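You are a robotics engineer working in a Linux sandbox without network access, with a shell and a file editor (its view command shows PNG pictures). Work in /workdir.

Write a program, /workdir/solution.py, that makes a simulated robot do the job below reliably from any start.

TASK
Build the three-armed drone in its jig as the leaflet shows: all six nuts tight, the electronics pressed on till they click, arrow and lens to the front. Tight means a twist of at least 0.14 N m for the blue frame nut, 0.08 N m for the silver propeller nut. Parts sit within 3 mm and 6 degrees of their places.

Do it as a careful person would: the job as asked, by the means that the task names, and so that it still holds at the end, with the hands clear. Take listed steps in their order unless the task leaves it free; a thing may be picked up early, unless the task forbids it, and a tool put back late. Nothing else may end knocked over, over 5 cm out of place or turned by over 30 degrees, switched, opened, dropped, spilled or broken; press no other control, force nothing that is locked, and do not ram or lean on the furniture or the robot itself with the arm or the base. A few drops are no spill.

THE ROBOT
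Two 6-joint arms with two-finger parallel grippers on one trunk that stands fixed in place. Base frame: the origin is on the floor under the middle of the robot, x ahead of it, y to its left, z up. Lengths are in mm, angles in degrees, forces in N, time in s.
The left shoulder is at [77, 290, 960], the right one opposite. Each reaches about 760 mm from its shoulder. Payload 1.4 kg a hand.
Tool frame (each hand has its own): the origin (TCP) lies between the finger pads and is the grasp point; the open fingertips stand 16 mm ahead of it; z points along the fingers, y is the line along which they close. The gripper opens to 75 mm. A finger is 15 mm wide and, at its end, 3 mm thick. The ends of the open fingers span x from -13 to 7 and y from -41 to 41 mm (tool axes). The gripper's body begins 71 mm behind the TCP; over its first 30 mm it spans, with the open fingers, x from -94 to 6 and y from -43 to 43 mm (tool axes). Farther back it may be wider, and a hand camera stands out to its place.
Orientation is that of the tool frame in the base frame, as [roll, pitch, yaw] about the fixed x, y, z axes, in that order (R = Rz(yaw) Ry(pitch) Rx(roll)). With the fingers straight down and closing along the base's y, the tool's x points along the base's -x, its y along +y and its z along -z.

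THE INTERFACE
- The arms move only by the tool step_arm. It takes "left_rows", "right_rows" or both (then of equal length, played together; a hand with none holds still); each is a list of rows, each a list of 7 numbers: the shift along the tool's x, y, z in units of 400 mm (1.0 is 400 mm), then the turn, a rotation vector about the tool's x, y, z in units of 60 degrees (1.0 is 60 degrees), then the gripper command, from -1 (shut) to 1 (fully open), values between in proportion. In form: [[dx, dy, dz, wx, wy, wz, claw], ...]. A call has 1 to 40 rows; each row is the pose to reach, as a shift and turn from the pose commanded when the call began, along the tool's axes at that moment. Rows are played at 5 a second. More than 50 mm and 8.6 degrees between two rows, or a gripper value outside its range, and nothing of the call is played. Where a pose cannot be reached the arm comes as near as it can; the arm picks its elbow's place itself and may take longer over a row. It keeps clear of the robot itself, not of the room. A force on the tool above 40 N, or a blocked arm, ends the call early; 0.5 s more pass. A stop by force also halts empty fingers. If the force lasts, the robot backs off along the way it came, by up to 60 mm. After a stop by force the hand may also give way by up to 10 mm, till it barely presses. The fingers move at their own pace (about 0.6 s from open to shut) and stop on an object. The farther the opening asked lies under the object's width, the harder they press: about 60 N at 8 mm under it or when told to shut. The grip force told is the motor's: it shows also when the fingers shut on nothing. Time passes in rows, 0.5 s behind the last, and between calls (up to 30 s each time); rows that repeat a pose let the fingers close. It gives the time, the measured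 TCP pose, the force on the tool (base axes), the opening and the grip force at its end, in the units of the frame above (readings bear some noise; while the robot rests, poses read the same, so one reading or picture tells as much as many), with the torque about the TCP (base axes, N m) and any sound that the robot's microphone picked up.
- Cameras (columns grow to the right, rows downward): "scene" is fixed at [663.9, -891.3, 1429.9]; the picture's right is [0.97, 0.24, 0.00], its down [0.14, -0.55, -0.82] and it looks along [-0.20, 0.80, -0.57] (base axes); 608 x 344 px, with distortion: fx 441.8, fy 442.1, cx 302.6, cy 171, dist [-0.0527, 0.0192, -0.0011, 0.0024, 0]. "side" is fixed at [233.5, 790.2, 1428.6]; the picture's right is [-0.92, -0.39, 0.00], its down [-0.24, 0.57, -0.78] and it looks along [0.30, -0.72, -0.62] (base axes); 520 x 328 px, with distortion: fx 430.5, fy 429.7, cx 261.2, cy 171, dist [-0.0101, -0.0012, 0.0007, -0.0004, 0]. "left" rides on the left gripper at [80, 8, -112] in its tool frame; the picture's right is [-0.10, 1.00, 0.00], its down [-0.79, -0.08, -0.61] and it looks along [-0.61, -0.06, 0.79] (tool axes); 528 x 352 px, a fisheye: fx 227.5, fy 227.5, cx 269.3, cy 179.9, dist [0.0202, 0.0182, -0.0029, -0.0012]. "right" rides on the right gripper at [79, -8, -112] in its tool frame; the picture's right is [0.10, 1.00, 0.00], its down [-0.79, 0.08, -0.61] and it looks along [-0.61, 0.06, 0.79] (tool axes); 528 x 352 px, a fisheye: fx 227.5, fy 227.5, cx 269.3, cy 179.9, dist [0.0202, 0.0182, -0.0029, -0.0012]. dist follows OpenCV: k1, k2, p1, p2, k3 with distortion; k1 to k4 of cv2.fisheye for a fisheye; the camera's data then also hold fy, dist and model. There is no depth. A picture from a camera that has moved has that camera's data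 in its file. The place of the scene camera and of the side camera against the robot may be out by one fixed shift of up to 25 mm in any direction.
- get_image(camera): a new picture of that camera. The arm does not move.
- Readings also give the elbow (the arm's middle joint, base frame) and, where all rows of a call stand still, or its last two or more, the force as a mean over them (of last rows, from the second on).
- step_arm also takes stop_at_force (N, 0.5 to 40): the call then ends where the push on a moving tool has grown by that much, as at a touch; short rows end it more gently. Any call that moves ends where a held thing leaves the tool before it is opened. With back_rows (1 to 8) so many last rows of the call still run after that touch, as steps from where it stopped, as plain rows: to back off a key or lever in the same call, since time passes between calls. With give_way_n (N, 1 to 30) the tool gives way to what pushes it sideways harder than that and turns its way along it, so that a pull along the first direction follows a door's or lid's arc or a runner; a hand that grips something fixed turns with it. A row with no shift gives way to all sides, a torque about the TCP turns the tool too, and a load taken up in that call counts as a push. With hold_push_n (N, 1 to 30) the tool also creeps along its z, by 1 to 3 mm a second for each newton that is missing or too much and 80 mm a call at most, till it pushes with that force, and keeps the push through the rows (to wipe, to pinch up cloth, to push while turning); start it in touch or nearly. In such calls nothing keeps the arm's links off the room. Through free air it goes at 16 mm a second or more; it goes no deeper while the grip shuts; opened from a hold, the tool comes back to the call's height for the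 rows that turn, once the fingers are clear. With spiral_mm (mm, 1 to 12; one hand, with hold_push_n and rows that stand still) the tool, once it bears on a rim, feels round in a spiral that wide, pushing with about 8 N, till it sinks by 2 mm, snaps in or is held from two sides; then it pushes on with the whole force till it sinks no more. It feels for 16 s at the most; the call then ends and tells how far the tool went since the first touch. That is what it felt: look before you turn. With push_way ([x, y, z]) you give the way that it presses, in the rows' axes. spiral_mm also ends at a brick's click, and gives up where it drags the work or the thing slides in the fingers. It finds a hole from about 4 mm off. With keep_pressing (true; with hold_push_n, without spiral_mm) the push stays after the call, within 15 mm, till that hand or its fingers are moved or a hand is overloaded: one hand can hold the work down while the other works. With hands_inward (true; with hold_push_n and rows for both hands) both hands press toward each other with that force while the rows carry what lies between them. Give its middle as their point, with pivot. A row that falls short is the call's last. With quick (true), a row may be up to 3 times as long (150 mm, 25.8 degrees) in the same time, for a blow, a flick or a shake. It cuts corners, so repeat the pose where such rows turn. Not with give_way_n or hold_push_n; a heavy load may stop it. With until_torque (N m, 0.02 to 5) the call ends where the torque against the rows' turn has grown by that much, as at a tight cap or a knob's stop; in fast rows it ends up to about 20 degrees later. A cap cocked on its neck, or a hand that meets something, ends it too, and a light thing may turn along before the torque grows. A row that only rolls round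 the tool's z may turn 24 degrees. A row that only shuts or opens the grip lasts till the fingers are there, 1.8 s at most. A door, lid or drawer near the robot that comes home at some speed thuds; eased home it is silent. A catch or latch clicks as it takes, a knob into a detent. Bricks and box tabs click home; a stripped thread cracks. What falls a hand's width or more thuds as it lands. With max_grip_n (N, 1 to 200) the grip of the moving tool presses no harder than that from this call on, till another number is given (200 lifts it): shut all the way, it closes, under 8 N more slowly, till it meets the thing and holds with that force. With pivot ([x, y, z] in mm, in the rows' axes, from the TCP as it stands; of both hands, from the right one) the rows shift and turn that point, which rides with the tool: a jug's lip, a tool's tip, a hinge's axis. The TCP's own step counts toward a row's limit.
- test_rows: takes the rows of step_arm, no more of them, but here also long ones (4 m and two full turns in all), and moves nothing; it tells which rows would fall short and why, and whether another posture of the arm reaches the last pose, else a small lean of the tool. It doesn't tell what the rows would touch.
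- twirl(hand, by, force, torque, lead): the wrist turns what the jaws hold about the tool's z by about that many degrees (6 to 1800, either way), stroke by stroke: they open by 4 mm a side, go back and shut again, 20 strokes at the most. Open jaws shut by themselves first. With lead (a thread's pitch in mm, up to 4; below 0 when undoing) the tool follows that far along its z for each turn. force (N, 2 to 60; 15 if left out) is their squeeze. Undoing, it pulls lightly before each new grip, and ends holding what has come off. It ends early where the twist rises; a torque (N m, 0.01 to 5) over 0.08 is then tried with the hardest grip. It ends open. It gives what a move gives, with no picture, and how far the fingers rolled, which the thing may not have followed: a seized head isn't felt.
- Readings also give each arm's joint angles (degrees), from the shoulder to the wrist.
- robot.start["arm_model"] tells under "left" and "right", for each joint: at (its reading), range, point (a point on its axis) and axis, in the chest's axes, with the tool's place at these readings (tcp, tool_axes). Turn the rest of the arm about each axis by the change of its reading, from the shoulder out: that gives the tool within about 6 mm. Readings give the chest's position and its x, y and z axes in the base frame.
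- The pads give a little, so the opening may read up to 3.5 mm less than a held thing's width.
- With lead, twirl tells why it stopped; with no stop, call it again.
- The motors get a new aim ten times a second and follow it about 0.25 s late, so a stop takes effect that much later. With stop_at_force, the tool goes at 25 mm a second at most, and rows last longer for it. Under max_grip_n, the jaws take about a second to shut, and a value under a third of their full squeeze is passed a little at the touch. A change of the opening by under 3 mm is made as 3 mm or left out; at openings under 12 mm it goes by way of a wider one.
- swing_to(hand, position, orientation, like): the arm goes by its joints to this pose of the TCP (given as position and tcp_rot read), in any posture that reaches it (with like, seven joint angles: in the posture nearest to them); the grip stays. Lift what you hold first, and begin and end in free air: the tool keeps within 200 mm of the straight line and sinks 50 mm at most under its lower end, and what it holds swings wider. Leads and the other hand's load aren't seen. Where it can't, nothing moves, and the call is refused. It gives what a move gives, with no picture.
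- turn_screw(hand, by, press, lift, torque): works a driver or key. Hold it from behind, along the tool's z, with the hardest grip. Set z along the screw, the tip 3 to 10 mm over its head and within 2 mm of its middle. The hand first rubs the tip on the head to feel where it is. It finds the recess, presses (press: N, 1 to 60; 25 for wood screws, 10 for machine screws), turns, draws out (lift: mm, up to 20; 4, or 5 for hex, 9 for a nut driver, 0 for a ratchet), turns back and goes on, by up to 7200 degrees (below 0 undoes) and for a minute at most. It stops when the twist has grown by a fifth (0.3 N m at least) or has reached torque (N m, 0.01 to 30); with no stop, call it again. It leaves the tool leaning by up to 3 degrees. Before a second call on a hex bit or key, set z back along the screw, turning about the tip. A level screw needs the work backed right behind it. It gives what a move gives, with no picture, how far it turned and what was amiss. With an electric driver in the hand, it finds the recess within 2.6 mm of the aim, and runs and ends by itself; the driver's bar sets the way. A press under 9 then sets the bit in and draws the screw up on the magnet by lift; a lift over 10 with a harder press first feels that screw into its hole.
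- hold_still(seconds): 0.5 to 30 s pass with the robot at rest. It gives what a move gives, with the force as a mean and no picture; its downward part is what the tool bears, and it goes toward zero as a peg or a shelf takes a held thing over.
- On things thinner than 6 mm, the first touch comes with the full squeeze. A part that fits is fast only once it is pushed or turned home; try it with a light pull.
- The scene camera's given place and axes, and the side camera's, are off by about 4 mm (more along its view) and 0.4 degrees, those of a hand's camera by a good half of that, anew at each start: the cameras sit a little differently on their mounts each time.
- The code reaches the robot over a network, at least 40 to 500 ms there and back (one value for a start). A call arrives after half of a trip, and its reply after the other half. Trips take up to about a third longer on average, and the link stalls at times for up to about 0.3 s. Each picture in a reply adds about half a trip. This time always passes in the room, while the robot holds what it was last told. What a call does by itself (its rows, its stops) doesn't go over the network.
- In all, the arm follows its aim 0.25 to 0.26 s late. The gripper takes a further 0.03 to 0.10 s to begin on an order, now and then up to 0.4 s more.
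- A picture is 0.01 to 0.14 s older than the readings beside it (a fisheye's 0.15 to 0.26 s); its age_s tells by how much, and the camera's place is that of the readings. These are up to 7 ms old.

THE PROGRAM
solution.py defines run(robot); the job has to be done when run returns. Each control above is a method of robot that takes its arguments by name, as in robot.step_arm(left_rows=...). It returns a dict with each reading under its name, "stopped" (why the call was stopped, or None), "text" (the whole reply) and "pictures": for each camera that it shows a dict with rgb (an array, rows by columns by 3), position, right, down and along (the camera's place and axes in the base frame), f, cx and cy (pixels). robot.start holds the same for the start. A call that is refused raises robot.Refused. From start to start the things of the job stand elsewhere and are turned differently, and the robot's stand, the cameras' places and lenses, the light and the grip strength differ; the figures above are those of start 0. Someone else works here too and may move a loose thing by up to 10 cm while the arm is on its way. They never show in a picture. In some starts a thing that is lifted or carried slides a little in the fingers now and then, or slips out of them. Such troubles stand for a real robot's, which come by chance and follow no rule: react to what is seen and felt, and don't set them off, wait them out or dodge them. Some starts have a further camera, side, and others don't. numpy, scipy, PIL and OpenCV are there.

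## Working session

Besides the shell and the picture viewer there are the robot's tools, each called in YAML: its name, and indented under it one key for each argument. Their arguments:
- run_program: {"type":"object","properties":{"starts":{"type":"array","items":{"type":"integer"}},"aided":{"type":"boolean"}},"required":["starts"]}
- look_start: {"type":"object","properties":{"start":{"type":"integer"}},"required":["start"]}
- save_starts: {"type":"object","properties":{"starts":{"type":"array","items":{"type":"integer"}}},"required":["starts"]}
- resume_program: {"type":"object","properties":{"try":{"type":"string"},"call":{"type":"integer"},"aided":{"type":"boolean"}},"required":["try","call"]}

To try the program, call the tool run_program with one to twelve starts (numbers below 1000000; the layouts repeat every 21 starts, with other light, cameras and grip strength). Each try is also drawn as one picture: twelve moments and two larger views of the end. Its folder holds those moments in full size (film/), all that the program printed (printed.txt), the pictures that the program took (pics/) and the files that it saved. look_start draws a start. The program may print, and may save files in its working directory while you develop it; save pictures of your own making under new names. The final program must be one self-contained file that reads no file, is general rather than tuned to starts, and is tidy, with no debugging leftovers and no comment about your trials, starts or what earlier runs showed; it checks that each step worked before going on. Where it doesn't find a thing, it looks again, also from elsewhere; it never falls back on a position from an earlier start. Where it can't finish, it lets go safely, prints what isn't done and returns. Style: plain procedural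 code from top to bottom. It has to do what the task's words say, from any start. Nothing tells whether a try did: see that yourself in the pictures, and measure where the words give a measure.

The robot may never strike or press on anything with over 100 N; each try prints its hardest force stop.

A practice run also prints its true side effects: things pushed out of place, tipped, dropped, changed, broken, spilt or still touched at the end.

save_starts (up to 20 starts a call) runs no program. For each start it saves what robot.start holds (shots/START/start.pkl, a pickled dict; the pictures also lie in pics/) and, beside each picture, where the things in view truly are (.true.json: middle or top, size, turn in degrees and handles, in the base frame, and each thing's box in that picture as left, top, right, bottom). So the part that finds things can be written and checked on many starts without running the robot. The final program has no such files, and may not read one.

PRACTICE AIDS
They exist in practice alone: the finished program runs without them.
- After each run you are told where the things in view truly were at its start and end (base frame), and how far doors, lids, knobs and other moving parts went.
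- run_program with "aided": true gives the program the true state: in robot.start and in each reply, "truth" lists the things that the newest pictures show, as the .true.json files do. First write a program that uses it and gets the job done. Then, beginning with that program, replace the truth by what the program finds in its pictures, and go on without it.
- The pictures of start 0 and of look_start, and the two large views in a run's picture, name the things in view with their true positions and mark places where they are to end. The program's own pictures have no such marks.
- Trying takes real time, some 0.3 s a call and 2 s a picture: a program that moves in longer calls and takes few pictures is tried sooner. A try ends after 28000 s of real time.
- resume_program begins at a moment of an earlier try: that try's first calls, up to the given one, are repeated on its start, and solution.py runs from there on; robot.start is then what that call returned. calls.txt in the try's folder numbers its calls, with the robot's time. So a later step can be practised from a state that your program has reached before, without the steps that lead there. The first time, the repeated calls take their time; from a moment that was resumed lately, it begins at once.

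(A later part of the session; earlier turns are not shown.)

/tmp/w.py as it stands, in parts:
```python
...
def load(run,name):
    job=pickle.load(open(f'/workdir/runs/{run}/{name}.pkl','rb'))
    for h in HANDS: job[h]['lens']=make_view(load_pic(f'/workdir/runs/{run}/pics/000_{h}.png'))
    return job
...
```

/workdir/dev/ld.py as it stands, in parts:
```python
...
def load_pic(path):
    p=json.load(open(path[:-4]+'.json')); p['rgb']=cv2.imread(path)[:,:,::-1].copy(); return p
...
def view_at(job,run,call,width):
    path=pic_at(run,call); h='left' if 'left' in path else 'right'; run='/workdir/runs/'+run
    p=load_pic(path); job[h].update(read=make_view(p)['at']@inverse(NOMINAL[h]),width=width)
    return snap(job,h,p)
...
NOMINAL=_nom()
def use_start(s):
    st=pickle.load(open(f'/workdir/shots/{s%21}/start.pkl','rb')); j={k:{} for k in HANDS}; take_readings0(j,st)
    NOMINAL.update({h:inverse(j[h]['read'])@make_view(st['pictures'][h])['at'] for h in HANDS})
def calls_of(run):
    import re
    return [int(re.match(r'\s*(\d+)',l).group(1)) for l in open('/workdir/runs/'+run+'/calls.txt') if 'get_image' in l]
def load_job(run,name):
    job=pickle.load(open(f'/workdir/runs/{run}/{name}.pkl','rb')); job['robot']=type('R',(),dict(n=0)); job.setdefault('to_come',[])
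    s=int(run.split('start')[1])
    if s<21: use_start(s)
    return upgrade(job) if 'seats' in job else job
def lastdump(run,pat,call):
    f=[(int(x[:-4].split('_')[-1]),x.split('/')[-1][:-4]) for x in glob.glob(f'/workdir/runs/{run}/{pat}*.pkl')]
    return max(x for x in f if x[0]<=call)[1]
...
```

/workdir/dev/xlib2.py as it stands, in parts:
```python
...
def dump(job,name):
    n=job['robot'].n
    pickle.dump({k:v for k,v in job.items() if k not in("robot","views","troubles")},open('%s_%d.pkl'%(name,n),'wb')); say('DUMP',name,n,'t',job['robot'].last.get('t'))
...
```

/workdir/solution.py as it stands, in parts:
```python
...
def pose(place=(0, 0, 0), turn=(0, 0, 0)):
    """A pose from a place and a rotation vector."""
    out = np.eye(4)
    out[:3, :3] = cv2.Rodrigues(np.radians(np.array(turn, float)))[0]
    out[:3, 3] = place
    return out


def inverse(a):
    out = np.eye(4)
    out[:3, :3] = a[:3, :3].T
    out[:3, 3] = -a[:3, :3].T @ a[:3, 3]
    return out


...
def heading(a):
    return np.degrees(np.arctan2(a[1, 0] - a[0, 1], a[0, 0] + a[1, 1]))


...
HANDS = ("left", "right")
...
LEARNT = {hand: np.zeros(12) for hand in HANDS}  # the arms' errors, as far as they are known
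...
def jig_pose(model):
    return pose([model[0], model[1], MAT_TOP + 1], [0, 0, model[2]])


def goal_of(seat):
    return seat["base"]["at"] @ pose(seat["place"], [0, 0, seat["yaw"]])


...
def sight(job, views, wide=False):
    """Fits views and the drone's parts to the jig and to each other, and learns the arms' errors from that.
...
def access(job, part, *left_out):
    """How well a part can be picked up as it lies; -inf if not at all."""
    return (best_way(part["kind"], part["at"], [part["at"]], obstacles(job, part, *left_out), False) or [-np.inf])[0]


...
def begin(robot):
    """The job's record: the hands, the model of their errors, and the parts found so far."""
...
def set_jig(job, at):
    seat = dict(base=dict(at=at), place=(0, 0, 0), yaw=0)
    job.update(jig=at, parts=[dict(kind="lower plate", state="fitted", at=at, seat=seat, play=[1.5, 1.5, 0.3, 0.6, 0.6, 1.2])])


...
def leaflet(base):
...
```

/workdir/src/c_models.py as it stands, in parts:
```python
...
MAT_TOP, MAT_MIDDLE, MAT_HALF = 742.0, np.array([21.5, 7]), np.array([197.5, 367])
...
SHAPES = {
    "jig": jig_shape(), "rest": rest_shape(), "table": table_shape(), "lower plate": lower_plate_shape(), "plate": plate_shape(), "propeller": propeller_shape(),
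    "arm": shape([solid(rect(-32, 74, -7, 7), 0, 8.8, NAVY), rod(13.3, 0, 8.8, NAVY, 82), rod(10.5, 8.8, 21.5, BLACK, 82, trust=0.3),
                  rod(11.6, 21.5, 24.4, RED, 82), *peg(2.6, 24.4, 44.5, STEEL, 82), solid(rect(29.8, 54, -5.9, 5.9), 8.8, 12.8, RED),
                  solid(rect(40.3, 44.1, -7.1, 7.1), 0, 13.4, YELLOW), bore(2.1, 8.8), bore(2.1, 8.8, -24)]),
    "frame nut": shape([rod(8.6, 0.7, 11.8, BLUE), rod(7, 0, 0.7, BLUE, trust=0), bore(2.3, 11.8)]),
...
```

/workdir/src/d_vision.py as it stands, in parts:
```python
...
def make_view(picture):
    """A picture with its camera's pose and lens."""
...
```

```bash
cd /workdir && sed -n 88,131p src/c_models.py; cat > /tmp/m.py <<'E'
import sys,glob,re,cv2,numpy as np
def f(run,c): return cv2.imread(glob.glob('/workdir/runs/%s/pics/%03d_*.png'%(run,c+1))[0])
ims=[]
for c,(x,y) in ((53,(270,93)),(57,(270,100)),(75,(264,176)),(78,(200,120)),(80,(175,130)),(134,(235,275)),(138,(308,180)),(895,(264,176)),(897,(264,176)),(899,(264,176))):
    im=f('058_start206',c)
    if (x,y)==(264,176): im=cv2.resize(im,(396,264))
    else: im=cv2.resize(im[y-44:y+44,x-66:x+66],(396,264),interpolation=cv2.INTER_CUBIC)
    cv2.putText(im,str(c),(3,16),0,0.6,(0,255,255),2); ims.append(im)
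for c in (81,91,103,105,107,163):
    im=cv2.resize(f('058_start204',c),(396,264)); cv2.putText(im,'204:%d'%c,(3,16),0,0.6,(0,255,255),2); ims.append(im)
cv2.imwrite('/tmp/pv.png',np.vstack([np.hstack(ims[k:k+4]) for k in range(0,16,4)]))
E
python /tmp/m.py; sed -n 60,100p runs/058_start206/calls.txt | awk '{printf "%s:%s:%s ", $1,$2,substr($4,1,1)}'
```

```text
    "camera": shape([solid(rect(-8, 8, -9.3, 9.3), 0, 20.8, RED), rod(5.5, 8, 17.3, (35, 35, 35), at=pose([0, 0, 13.8], [0, -90, 0]))]),
    "receiver": shape([solid(rect(-6.8, 6.8, -8.8, 8.8), 0, 14, GREEN)]),
    "antenna": shape([rod(5.7, 0, 8, BRASS), rod(1.8, 8, 36.5, BLACK), rod(7.3, 36.5, 48, PURPLE), rod(7.3, 48, 51, PURPLE, top=4, trust=0.3)]),
    "GPS": shape([rod(5.3, 0, 10, BLACK), rod(12.7, 10, 16, (35, 35, 35)), rod(12.7, 16, 19.5, (40, 40, 40), top=9.7)]),
}


# Turns after which a part that has been tipped over comes to rest. Each such rest counts as a kind of its own.
TIPS = {"arm": [(96, -5, 0), (-96, -5, 0)], "frame nut": [(0, 90, 0)], "propeller nut": [(0, 90, 0)], "antenna": [(0, 87.5, 0)],
        "GPS": [(0, 54, 0), (0, 90, 0), (0, 180, 0)], "battery": [(0, 90, 0), (90, 0, 0)], "receiver": [(90, 0, 0)],
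        "propeller": [(90, 0, 0)], "controller": [(0, 180, 0), (0, 90, 0), (0, -90, 0), (90, 0, 0), (-90, 0, 0)],
        "camera": [(0, -42, 0), (0, 90, 0), (90, 0, 0), (-90, 0, 0), (0, 180, 0)]}


def resting(form, turn):
    """The pose in which a shape lies on the ground, over the origin, after a turn."""
    points = carry(pose(turn=turn), np.r_[form["a"], form["b"]])
    return pose([*-(points.min(0) + points.max(0))[:2] / 2, -points[:, 2].min()], turn)


def tipped_shape(kind, turn):
    """A tipped shape, with the motion after which it falls upright when let go, or on its side if it is upside down."""
    form, left_over = SHAPES[kind], (0.53 if kind == "GPS" else 0.6) if 180 in turn else 0.18 * (kind != "antenna")
    rest, better = resting(form, turn), resting(form, np.multiply(turn, left_over))
    return dict(merged([(form, rest)]), faint=form["faint"], rest=rest, righted=better @ inverse(rest))


SHAPES.update({f"{kind}, tipped by {turn}": tipped_shape(kind, turn) for kind in TIPS for turn in TIPS[kind]})
ROLLED = "receiver, rolled onto its side"  # which looks just like an upright one
SHAPES[ROLLED] = tipped_shape("receiver", (0, 90, 0))


def upright(kind):
    return kind.split(",")[0]


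def finger_shape(opening):
    """The two fingers as the cameras show them, and the gripper's body, in the tool's axes."""
    solids = [solid(rect(-94, 14, -62, 62), -130, -62, (62, 62, 62), trust=0)]
    for side in (1, -1):
        tip, waist, root = (rect(x, 6.8, *sorted((side * (opening / 2 + a), side * (opening / 2 + b))))
                            for x, a, b in ((-4.3, 0, 2.1), (-25.3, 0, 6.9), (-66, 3.1, 29)))
        solids += [solid(waist, -12.8, 13.9, (62, 62, 62), tip), solid(root, -62, -12.8, (62, 62, 62), waist, trust=0.3)]
    return shape(solids)
60:134.4:s 61:134.5:g 62:137.8:s 63:137.8:g 64:142.2:s 65:143.2:s 66:145.0:s 67:151.3:s 68:154.1:s 69:155.5:s 70:157.7:s 71:159.1:s 72:161.3:s 73:166.3:s 74:170.0:s 75:170.1:g 76:180.5:s 77:186.0:s 78:186.1:g 79:188.8:s 80:188.9:g 81:192.2:s 82:192.3:g 83:193.6:s 84:195.4:s 85:195.4:g 86:201.0:s 87:203.8:s 88:205.2:s 89:207.6:s 90:209.0:s 91:211.2:s 92:216.7:s 93:220.1:s 94:220.2:g 95:228.8:s 96:233.5:s 97:233.6:g 98:236.4:s 99:236.5:g 100:239.8:s Traceback (most recent call last):
  File "/tmp/m.py", line 5, in <module>
    im=f('058_start206',c)
  File "/tmp/m.py", line 2, in f
    def f(run,c): return cv2.imread(glob.glob('/workdir/runs/%s/pics/%03d_*.png'%(run,c+1))[0])
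                                    ~~~~~~~~~~~~~~~~~~~~~~~~~~~~~~~~~~~~~~~~~~~~~~~~~~~~~~~^^^
IndexError: list index out of range
```

View /tmp/pv.png

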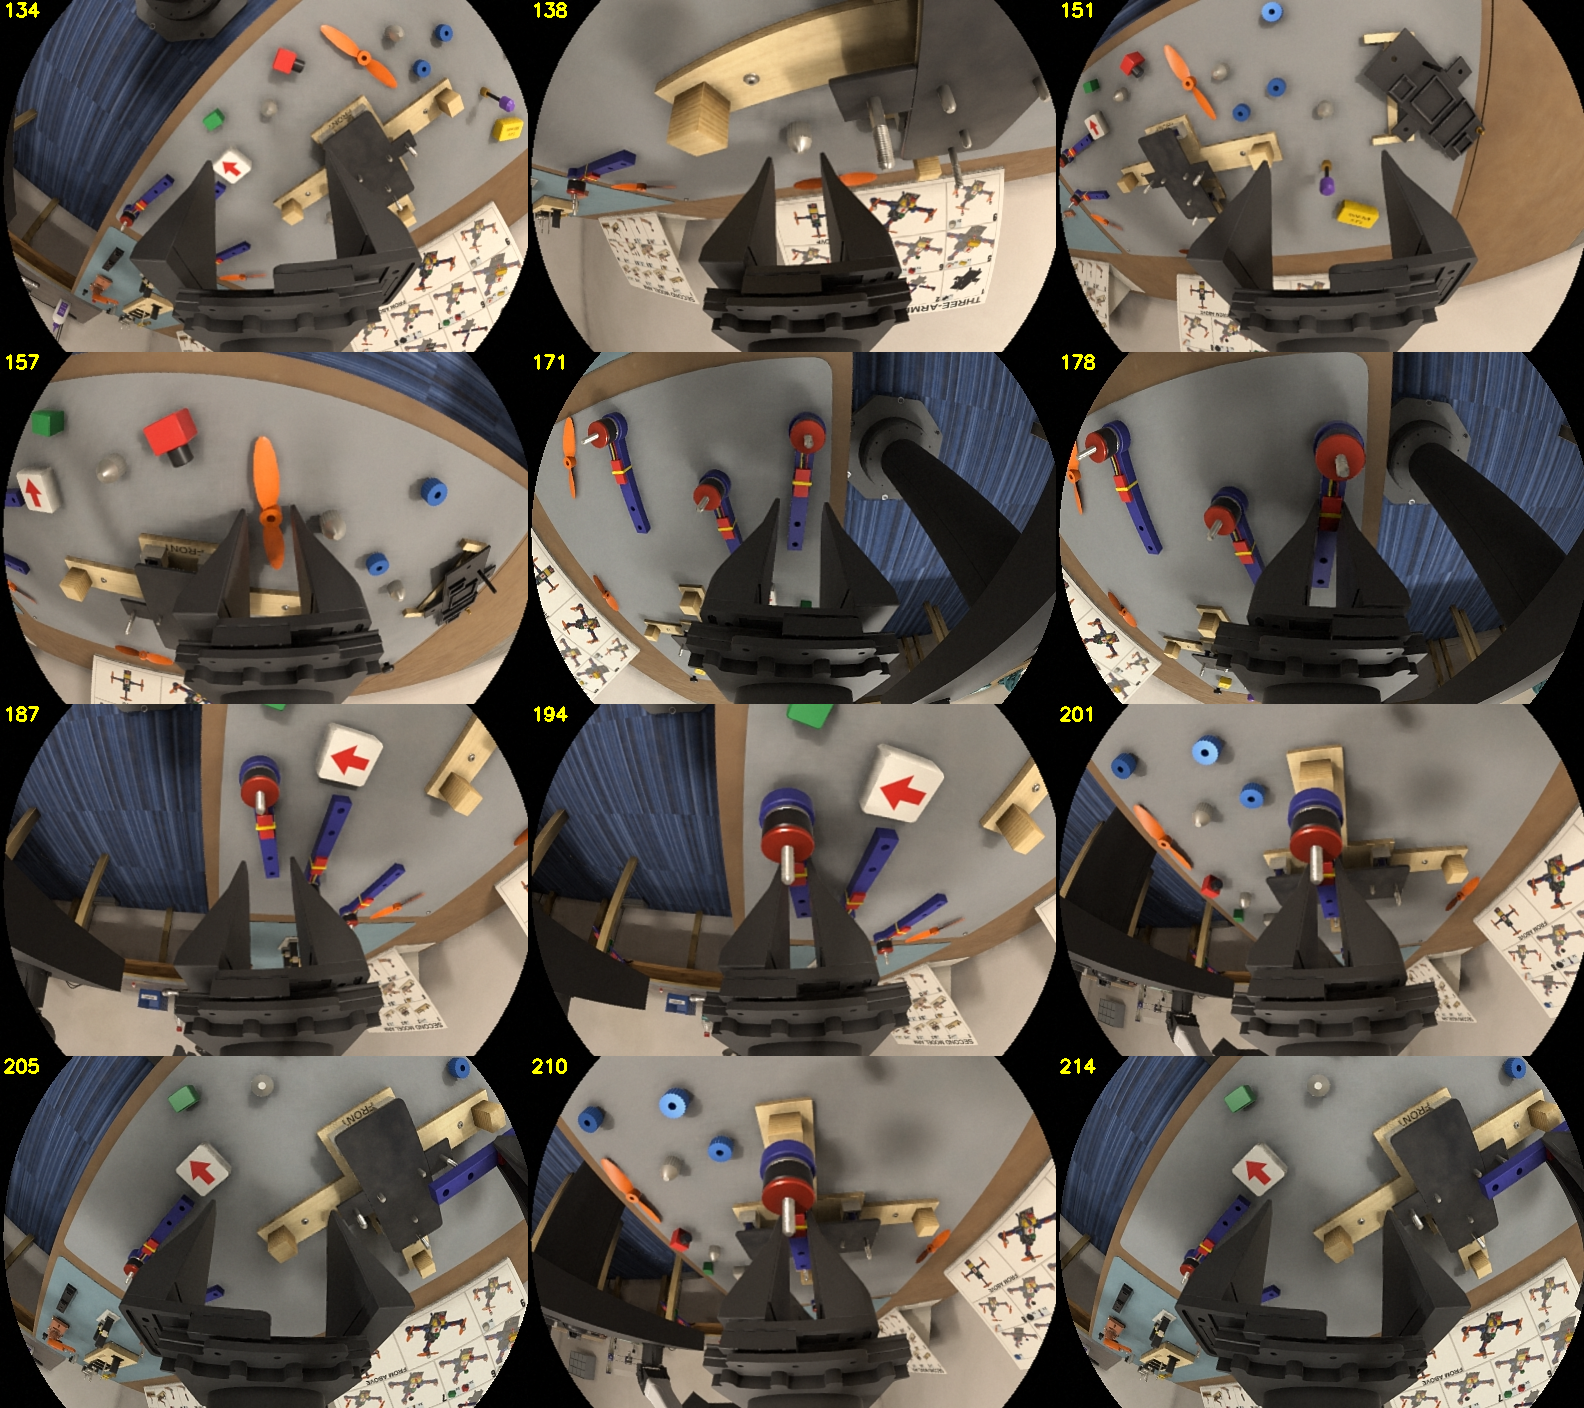

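```bash
cd /workdir && cat > /tmp/m.py <<'E'
import sys,glob,re,cv2,numpy as np
def pics(run):
    run='/workdir/runs/'+run
    calls=[int(re.match(r'\s*(\d+)',l).group(1)) for l in open(run+'/calls.txt') if 'get_image' in l]
    p=sorted(glob.glob(run+'/pics/*.png'),key=lambda p:int(re.match(r'\d+',p.split('/')[-1]).group()))
    return dict(zip(calls,p[len(p)-len(calls):]))
def f(run,c): return cv2.imread(pics(run)[c])
if __name__=='__main__':
  ims=[]
  for c,(x,y) in ((45,(0,0)),(53,(270,93)),(80,(175,130)),(138,(308,180)),(904,(0,0)),(922,(0,0))):
    im=f('058_start206',c)
    if x==0: im=cv2.resize(im,(396,264))
    else: im=cv2.resize(im[y-44:y+44,x-66:x+66],(396,264),interpolation=cv2.INTER_CUBIC)
    cv2.putText(im,str(c),(3,16),0,0.6,(0,255,255),2); ims.append(im)
  for c in (81,103,163):
    im=cv2.resize(f('058_start204',c),(396,264)); cv2.putText(im,'204:%d'%c,(3,16),0,0.6,(0,255,255),2); ims.append(im)
  cv2.imwrite('/tmp/pv.png',np.vstack([np.hstack(ims[k:k+3]) for k in range(0,9,3)]))
E
python /tmp/m.py; sed -n 40,58p runs/058_start206/calls.txt | awk '{printf "%s:%s:%s ", $1,$2,substr($4,1,1)}'; echo; sed -n 915,930p runs/058_start206/calls.txt | awk '{printf "%s:%s:%s ", $1,$2,substr($4,1,1)}'; cat runs/058_start206/pics/$(ls runs/058_start206/pics | grep json | sed -n 30p) | tr -d ' \n'; cat dev/ld.py; ls runs/055_start46 | head -30
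```

```text
40:73.2:g 41:75.8:s 42:75.8:g 43:93.6:s 44:95.8:s 45:95.9:g 46:99.2:s 47:102.4:s 48:103.8:s 49:106.0:s 50:107.6:s 51:109.8:s 52:114.2:s 53:114.2:g 54:116.9:s 55:117.0:g 56:120.5:s 57:120.6:g 58:131.6:s 
915:2190.6:g 916:2193.8:s 917:2193.9:g 918:2194.0:g 919:2196.6:s 920:2198.8:s 921:2198.9:g 922:2199.1:g 923:2233.1:s 924:2237.3:s {"position":[602.2,-162.1,767.6],"right":[-0.3072,0.9459,-0.105],"down":[-0.0505,0.0939,0.9943],"along":[0.9504,0.3107,0.019],"f":227.5,"cx":269.3,"cy":179.9,"fy":227.5,"dist":[0.0202,0.0182,-0.0029,-0.0012],"model":"fisheye","age_s":0.178}import glob,sys,pickle,json
sys.path.insert(0,'/workdir/dev')
for _f in sorted(glob.glob('/workdir/src/*.py')):
    exec(compile(open(_f).read(),_f,'exec'))
def sheet(ims,cols,path,scale=1):
    ims=[np.clip(i,0,255).astype(np.uint8) for i in ims]
    ims=[cv2.resize(i,None,fx=scale,fy=scale,interpolation=cv2.INTER_CUBIC) if scale!=1 else i for i in ims]
    H=max(i.shape[0] for i in ims);W=max(i.shape[1] for i in ims)
    rows=(len(ims)+cols-1)//cols
    out=np.zeros((rows*H,cols*W,3),np.uint8)
    for k,i in enumerate(ims):
        out[k//cols*H:k//cols*H+i.shape[0],k%cols*W:k%cols*W+i.shape[1]]=i
        cv2.putText(out,str(k),(k%cols*W+3,k//cols*H+14),0,0.5,(255,255,0),1)
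    cv2.imwrite(path,out[:,:,::-1])
def overlay(view,bodies,centre=None,size=(200,150),z=3,others=(),gain=1.0):
    c=view['c'] if centre is None else project(view,np.array(centre,float))
    o=c-np.array(size)/2
    M=np.array([[z,0,-o[0]*z],[0,z,-o[1]*z]],float)
    im=np.clip(cv2.warpAffine(view['rgb']*gain,M,(int(size[0]*z),int(size[1]*z)),flags=cv2.INTER_CUBIC),0,255).astype(np.uint8).copy()
    for k,(f,a) in enumerate(bodies):
        e=outline(view,f,a,list(others)+[b for j,b in enumerate(bodies) if j!=k],spacing=max(1.0,4/z),most=3000)
        for p in e['pixels']:
            q=(p-o)*z
            if 0<=q[0]<im.shape[1]-1 and 0<=q[1]<im.shape[0]-1: im[int(round(q[1])),int(round(q[0]))]=(0,255,0)
    return im
def orthov(view,at,w,h,res):
    u,v=np.meshgrid(np.arange(-w/2,w/2,res),np.arange(h/2,-h/2,-res))
    X=carry(at,np.stack([u,v,0*u],-1))
    return cv2.remap(view['rgb'],np.float32(project(view,X)),None,cv2.INTER_CUBIC)
np.set_printoptions(suppress=True,precision=2,linewidth=200)
def say(*a): print(*[round(float(x),2) if isinstance(x,(float,np.floating)) else x for x in a],flush=True)
def load_pic(path):
    p=json.load(open(path[:-4]+'.json')); p['rgb']=cv2.imread(path)[:,:,::-1].copy(); return p
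_NM={}
def load_view(job,path,width,start=0):
    h='left' if 'left' in path else 'right'
    if (start,h) not in _NM:
        st=pickle.load(open(f'/workdir/shots/{start}/start.pkl','rb')); j={k:{} for k in HANDS}; take_readings0(j,st)
        _NM[start,h]=inverse(j[h]['read'])@make_view(st['pictures'][h])['at']
    p=load_pic(path); job[h].update(read=make_view(p)['at']@inverse(_NM[start,h]),width=width)
    return snap(job,h,p)
_x=open('/workdir/dev/xlib2.py').read(); exec(_x[_x.index('NAMES='):_x.index('def dump')])
exec(_x[_x.index('def index_of'):_x.index('def finish')])
def cal_survey(s):
    import os
    f=f'/tmp/cal{s}.pkl'
    if os.path.exists(f): return pickle.load(open(f,'rb'))
    D=pickle.load(open(f'/workdir/runs/022_start{s}/survey.pkl','rb'))
    class R: start=D['start']
    job=begin(R); true=pickle.load(open('/workdir/dev/SS.pkl','rb'))[s][0]; del job['robot']
    at=pose([6,-5,0])@true@pose(turn=[0,0,3]); job['model'][:3]=at[0,3],at[1,3],heading(at); set_jig(job,at); V=[]
    for k,r in enumerate(D['views']):
        job[r['hand']].update(read=r['read'],width=r['width']); v=snap(job,r['hand'],r['picture']); anchor(job,v,k%10<3); set_jig(job,jig_pose(job['model'])); V.append(v)
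    for v in V: place_view(job,v,job['jig']@v['seen'] if v['seen'] is not None else true_pose(job,v['hand'],v['read']))
    pickle.dump((job,V,dict(truth=D['truth'])),open(f,'wb')); return job,V,D
def truth(*a): pass
def pic_at(run,call):
    import re
    run='/workdir/runs/'+run
    calls=[int(re.match(r'\s*(\d+)',l).group(1)) for l in open(run+'/calls.txt') if 'get_image' in l]
    pics=sorted(glob.glob(run+'/pics/*.png'),key=lambda p:int(re.match(r'\d+',p.split('/')[-1]).group()))
    return pics[len(pics)-len(calls)+calls.index(call)]
def view_at(job,run,call,width):
    path=pic_at(run,call); h='left' if 'left' in path else 'right'; run='/workdir/runs/'+run
    p=load_pic(path); job[h].update(read=make_view(p)['at']@inverse(NOMINAL[h]),width=width)
    return snap(job,h,p)
def take_readings0(j,st): j["clicks"]=0; j["popped"]=False; take_readings(j,dict(st,text=""))
def _nom():
    st=pickle.load(open('/workdir/shots/0/start.pkl','rb')); j={k:{} for k in HANDS}; take_readings0(j,st)
    return {h:inverse(j[h]['read'])@make_view(st['pictures'][h])['at'] for h in HANDS}
NOMINAL=_nom()
def use_start(s):
    st=pickle.load(open(f'/workdir/shots/{s%21}/start.pkl','rb')); j={k:{} for k in HANDS}; take_readings0(j,st)
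    NOMINAL.update({h:inverse(j[h]['read'])@make_view(st['pictures'][h])['at'] for h in HANDS})
def calls_of(run):
    import re
    return [int(re.match(r'\s*(\d+)',l).group(1)) for l in open('/workdir/runs/'+run+'/calls.txt') if 'get_image' in l]
def load_job(run,name):
    job=pickle.load(open(f'/workdir/runs/{run}/{name}.pkl','rb')); job['robot']=type('R',(),dict(n=0)); job.setdefault('to_come',[])
    s=int(run.split('start')[1])
    if s<21: use_start(s)
    return upgrade(job) if 'seats' in job else job
def lastdump(run,pat,call):
    f=[(int(x[:-4].split('_')[-1]),x.split('/')[-1][:-4]) for x in glob.glob(f'/workdir/runs/{run}/{pat}*.pkl')]
    return max(x for x in f if x[0]<=call)[1]
def pair(run,call):
    job=load_job(run,lastdump(run,'held',call)); h=[h for h in HANDS if job[h]['held']][0]
    return job,h,[view_at(job,run,call-1,job[h]['width']),view_at(job,run,call,75)]
def shift_of(run,call):
    """my call count minus calls.txt's (run 039 counted refused calls)"""
    T=[(int(l.split()[0]),float(l.split()[1])) for l in open(f'/workdir/runs/{run}/calls.txt') if l.split()[0].isdigit()]
    best=0
    for l in open(f'/workdir/runs/{run}/log.txt'):
        w=l.split()
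        if l.startswith('DUMP held') and int(w[2])<=call:
            n,t=int(w[2]),float(w[4]); best=n-min(T,key=lambda e:abs(e[1]-t-0.5)+0.001*abs(e[0]-n))[0]
    return best
def pair(run,call):
    job=load_job(run,lastdump(run,'held',call)); h=[h for h in HANDS if job[h]['held']][0]; C=calls_of(run)
    call=next(c for c in range(call,call-8,-1) if c in C and c-1 in C and h in pic_at(run,c-1) and other(h) in pic_at(run,c)) if not shift_of(run,call) else min((c for c in C if c-1 in C),key=lambda c:abs(c-call+shift_of(run,call)) if abs(c-call)<12 else 99)
    return job,h,[view_at(job,run,call-1,job[h]['width']),view_at(job,run,call,75)]
calls.txt
film
film.png
held0_158.pkl
held10_675.pkl
held1_184.pkl
held2_230.pkl
held3_262.pkl
held4_295.pkl
held5_358.pkl
held6_432.pkl
held7_529.pkl
held8_567.pkl
held9_616.pkl
held9_843.pkl
log.txt
pics
printed.txt
rest4_309.pkl
rest5_371.pkl
rest6_448.pkl
seat0_149.pkl
seat10_645.pkl
seat1_174.pkl
seat2_203.pkl
seat3_252.pkl
seat4_283.pkl
seat5_349.pkl
seat6_410.pkl
seat7_517.pkl
```

View /tmp/pv.png

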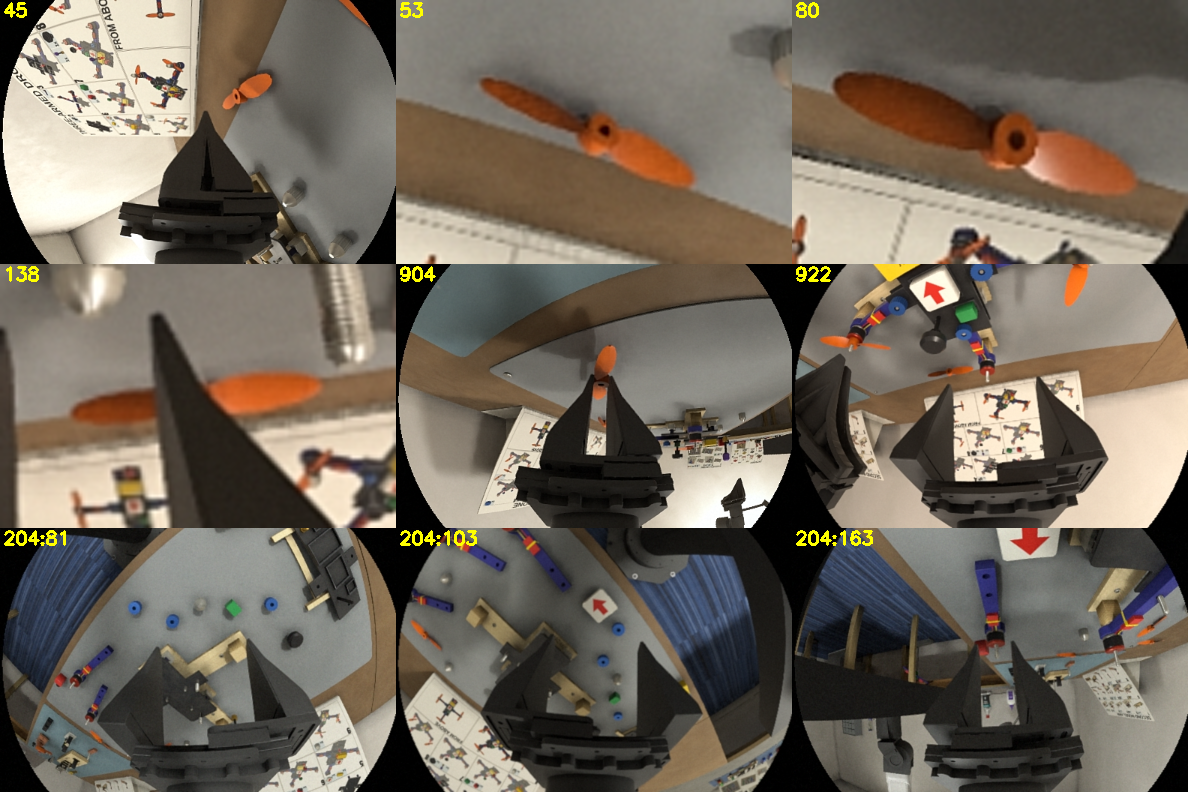

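```bash
cd /workdir && cp -r src bak/src_058 && cp solution.py bak/solution_058.py && ls -d runs/*start164 runs/*start143 runs/*start122; ls runs/055_start164 | grep seat | tr '\n' ' '; cat > /tmp/t206.py <<'E'
exec(open('/workdir/dev/ld.py').read())
import time
job=load_job('055_start164',lastdump('055_start164','seat0',9999))
print(job['jig'][:3,3],heading(job['jig']),[ (p['kind'],p['at'][:2,3].round()) for p in job['parts'] if 'propeller'==p['kind']])
job['parts']=[p for p in job['parts'] if p['state']!='loose']
k=[n for n in SHAPES if n.startswith('propeller, tipped')][0]
print(SHAPES[k]['a'].min(0),SHAPES[k]['a'].max(0),SHAPES['propeller']['a'].min(0),SHAPES['propeller']['a'].max(0))
for hd in (81,-99,50,23,-157,0):
    part=dict(kind=k,state='loose',at=pose([720,-21,MAT_TOP],[0,0,hd]),share=0.8); job['parts'].append(part)
    t=time.time(); up=dict(part,kind='propeller')
    print(hd,'tipped',access(job,part),'upright',access(job,up,part),time.time()-t); job['parts'].pop()
for d in (10,20,30,40):
    part=dict(kind=k,state='loose',at=pose([720-d*0.92,-21-d*0.39,MAT_TOP],[0,0,23]),share=0.8); job['parts'].append(part)
    print(d,'tipped',access(job,part),'upright',access(job,dict(part,kind='propeller'),part)); job['parts'].pop()
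E
timeout 100 python /tmp/t206.py > /tmp/t206.txt 2>&1 &
cat > /tmp/t200.py <<'E'
exec(open('/workdir/dev/ld.py').read())
import time
run='058_start200'; use_start(200); _say=say
def say(*a): pass
st=pickle.load(open(f'/workdir/shots/{200%21}/start.pkl','rb'))
P=sorted(glob.glob(f'/workdir/runs/{run}/pics/000_*.png'))
for h in HANDS:
    p=load_pic([x for x in P if h in x][0]); read=make_view(p)['at']@inverse(NOMINAL[h]); st['pictures'][h]=p
    st[h+'_position']=read[:3,3]; st[h+'_tcp_rot']=Rotation.from_matrix(read[:3,:3]).as_euler('xyz',degrees=True)
class R: start=st; Refused=KeyError; n=0
job=begin(R); at=pose([476,-26,MAT_TOP+1]); job['model'][:3]=476,-26,0; job['doubt'][:3,:3]=np.diag([1,1,0.5])**2; set_jig(job,at)
C=calls_of(run); t=time.time()
for k,c in enumerate([c for c in C if c<22]):
    v=view_at(job,run,c,75); s=sight(job,[v],wide=True); set_jig(job,jig_pose(job['model'])); print(c,s,job['model'][:3],round(time.time()-t,1))
job['doubt'][:3],job['doubt'][:,:3]=0,0
job['seats']=leaflet(job['parts'][0])
for seat in job['seats'][1:4]:
    seat['base']=job['parts'][0]; part=dict(kind='arm',state='fitted',seat=seat,play=seat['play'],at=goal_of(seat),share=0.8); seat.update(part=part,done=True); job['parts'].append(part)
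V=[]
for c in [c for c in C if 236<c<285]:
    v=view_at(job,run,c,75); print(c,sight(job,[v]),end=' '); V.append(v)
del job['robot']; job['troubles']=()
pickle.dump((job,V,dict(LEARNT)),open('/tmp/j200.pkl','wb')); print(time.time()-t)
E
timeout 150 python /tmp/t200.py; wait; cat /tmp/t206.txt; sed -n '/^def fit(/,/^def slide/p' src/d_vision.py; sed -n '/^def slide/,$p' src/d_vision.py | head -40; grep -n -A14 '"plate"' src/c_models.py | head -40
```

```text
runs/050_start122
runs/054_start143
runs/055_start164
seat0_192.pkl seat10_784.pkl seat11_827.pkl seat12_876.pkl seat13_923.pkl seat14_967.pkl seat15_1013.pkl seat16_1065.pkl seat17_1127.pkl seat18_1196.pkl seat1_238.pkl seat2_267.pkl seat3_298.pkl seat4_353.pkl seat5_428.pkl seat6_509.pkl seat7_653.pkl seat8_684.pkl seat9_740.pkl 3 [0.89] [475.9  -26.06   0.15] 0.3
5 [0.91] [475.96 -26.22   0.06] 0.5
7 [0.9] [475.97 -26.33   0.08] 0.7
9 [0.83] [476.01 -26.32   0.02] 0.9
11 [0.79] [476.01 -26.4    0.02] 1.2
14 [0.84] [476.15 -25.99   0.16] 1.4
16 [0.73] [476.13 -25.93   0.13] 1.7
18 [0.9] [476.11 -25.79   0.09] 1.9
20 [0.76] [476.04 -25.79   0.03] 2.1
238 [0.72] 240 [0.67] 242 [0.67] 245 [0.67] 247 [0.61] 249 [0.66] 251 [0.] 254 [0.7] 256 [0.77] 258 [0.66] 260 [0.73] 262 [0.72] 264 [0.59] 267 [0.49] 269 [0.56] 271 [0.63] 273 [0.63] 275 [0.6] 277 [0.54] 279 [0.63] 281 [0.62] 283 [0.74] 5.2106709480285645
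[525.39  74.8  743.  ] -0.4732345176130889 [('propeller', array([ 734., -127.])), ('propeller', array([ 617., -251.])), ('propeller', array([719., -56.]))]
[-50.5   -4.03   0.  ] [50.5   4.03 14.77] [-50.5   -7.38   0.  ] [50.5   7.38  8.05]
81 tipped -inf upright -inf 0.2482457160949707
-99 tipped -inf upright -inf 0.08987855911254883
50 tipped -inf upright -55.60890291742853 0.12685585021972656
23 tipped -inf upright -43.73629168345213 0.11694669723510742
-157 tipped -inf upright -43.73629168345213 0.11341309547424316
0 tipped -inf upright -inf 0.12379026412963867
10 tipped -34.0692125036966 upright -28.39543472335337
20 tipped -23.703772860313286 upright -15.701370000473187
30 tipped -18.136125718324788 upright -9.933654835779887
40 tipped -13.273967851769147 upright -5.222086775913328
def fit(views, form, at, slack, others=(), reaches=(4, 2.5, 1.5), pivot=None, prior=None, axes=np.eye(3)):
    """The pose near a prior one at which a shape's edges lie on the views, and the share that do."""
    prior = at if prior is None else prior
    way, moved = freedom(prior[:3, 3] if pivot is None else pivot, slack, axes), at @ inverse(prior)
    way["x"] = np.r_[carry(moved, way["pivot"]) - way["pivot"], turn_of(moved)]
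    shares, counts = adjust([(view, []) for view in views], [(form, prior, [way])], others, reaches)
    return motion([way]) @ prior, np.sum(shares * counts) / (counts.sum() + 1e-9)


def slide(view, form, at, span, others=(), rolls=(0,)):
def slide(view, form, at, span, others=(), rolls=(0,)):
    """The shape's pose after the turn about the camera that best lays its outline on the picture."""
    eye, best = view["at"][:3, 3], (-1, at)
    edges = outline(view, form, at, others, most=450)
    if len(edges["edge"]) < 8:
        return at
    stride = 1.0 if span < 12 else 2.0
    soft = cv2.GaussianBlur(tint_image(view, form["faint"]), (0, 0), 0.6 * stride)
    points = carry(at, edges["local"])
    centre = points.mean(0)
    sight = unit(centre - eye)
    side = unit(np.cross(sight, view["at"][:3, 1]))
    basis = np.array([side, np.cross(sight, side)]) * np.degrees(1 / view["f"][0])
    flow = np.stack([project(view, carry(about(eye, turn=b), points)) - edges["pixels"] for b in basis], 1)
    line = np.arange(-span, span + 0.1, stride)
    grid = np.stack(np.meshgrid(line, line), -1).reshape(-1, 2)
    for roll in rolls:
        rolled = about(eye, turn=sight * roll)
        spots = project(view, carry(rolled, points))[:, None] + grid @ flow
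        a, b = (sample(soft, spots + s * stride * edges["normal"][:, None]) for s in (-0.8, 0.8))
        score = edges["trust"] @ np.tanh(edge_strength(b - a, (a[..., 0] + b[..., 0]) / 2, edges) / 30)
        score *= 1 - 0.12 * np.sum(grid ** 2, 1) / span ** 2
        if score.max() > best[0]:
            best = (score.max(), about(eye, turn=grid[score.argmax()] @ basis) @ rolled @ at)
    return best[1]

8:KIT = {"arm": 3, "plate": 1, "propeller": 3, "battery": 1, "controller": 1, "camera": 1, "frame nut": 3, "receiver": 1,
9-       "antenna": 1, "GPS": 1, "propeller nut": 3}
10:LONG = ("arm", "plate", "propeller")
11-STUDS = [(0, 44), (0, -44), (64, 0)]
12-PINS = [(0, 20), (0, -20), (40, 0)]
13-POCKETS = {"camera": (-76, 6, 8, 9.5), "battery": (-42, 0, 14, 27), "controller": (2, 0, 17, 17),
14-           "receiver": (38, 15, 7, 9)}
15-
16-
17-def chamfered(x0, x1, y, c):
18-    return np.array([[x0 + c, -y], [x1 - c, -y], [x1, c - y], [x1, y - c], [x1 - c, y], [x0 + c, y], [x0, y - c], [x0, c - y]])
19-
20-
21-def peg(radius, z0, z1, colour, x=0.0, y=0.0, trust=0.5):
22-    return [rod(radius, z0, z1 - 2, colour, x, y, trust=trust), rod(radius, z1 - 2, z1, colour, x, y, radius / 2, trust=0)]
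23-
24-
--
78:    "jig": jig_shape(), "rest": rest_shape(), "table": table_shape(), "lower plate": lower_plate_shape(), "plate": plate_shape(), "propeller": propeller_shape(),
79-    "arm": shape([solid(rect(-32, 74, -7, 7), 0, 8.8, NAVY), rod(13.3, 0, 8.8, NAVY, 82), rod(10.5, 8.8, 21.5, BLACK, 82, trust=0.3),
80-                  rod(11.6, 21.5, 24.4, RED, 82), *peg(2.6, 24.4, 44.5, STEEL, 82), solid(rect(29.8, 54, -5.9, 5.9), 8.8, 12.8, RED),
81-                  solid(rect(40.3, 44.1, -7.1, 7.1), 0, 13.4, YELLOW), bore(2.1, 8.8), bore(2.1, 8.8, -24)]),
82-    "frame nut": shape([rod(8.6, 0.7, 11.8, BLUE), rod(7, 0, 0.7, BLUE, trust=0), bore(2.3, 11.8)]),
83-    "propeller nut": shape([rod(8.1, 0, 11, (132, 127, 116)), rod(8.1, 11, 16, SILVER, top=5.5),
84-                            rod(5.5, 16, 19, SILVER, top=1.5)], faint=True),
85-    "controller": shape([solid(chamfered(-17, 17, 17, 1.5), 0, 14, WHITE), solid(rect(-0.5, 11.3, -3.6, 3.6), 13, 14.1, RED),
86-                         solid(np.array([[-12.7, 0], [-0.5, -10.4], [-0.5, 10.4]]), 13, 14.1, RED)]),
87-    "battery": shape([solid(chamfered(-13.8, 13.8, 26.6, 1), 0, 17.5, YELLOW)]),
88-    "camera": shape([solid(rect(-8, 8, -9.3, 9.3), 0, 20.8, RED), rod(5.5, 8, 17.3, (35, 35, 35), at=pose([0, 0, 13.8], [0, -90, 0]))]),
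89-    "receiver": shape([solid(rect(-6.8, 6.8, -8.8, 8.8), 0, 14, GREEN)]),
90-    "antenna": shape([rod(5.7, 0, 8, BRASS), rod(1.8, 8, 36.5, BLACK), rod(7.3, 36.5, 48, PURPLE), rod(7.3, 48, 51, PURPLE, top=4, trust=0.3)]),
91-    "GPS": shape([rod(5.3, 0, 10, BLACK), rod(12.7, 10, 16, (35, 35, 35)), rod(12.7, 16, 19.5, (40, 40, 40), top=9.7)]),
92-}
```

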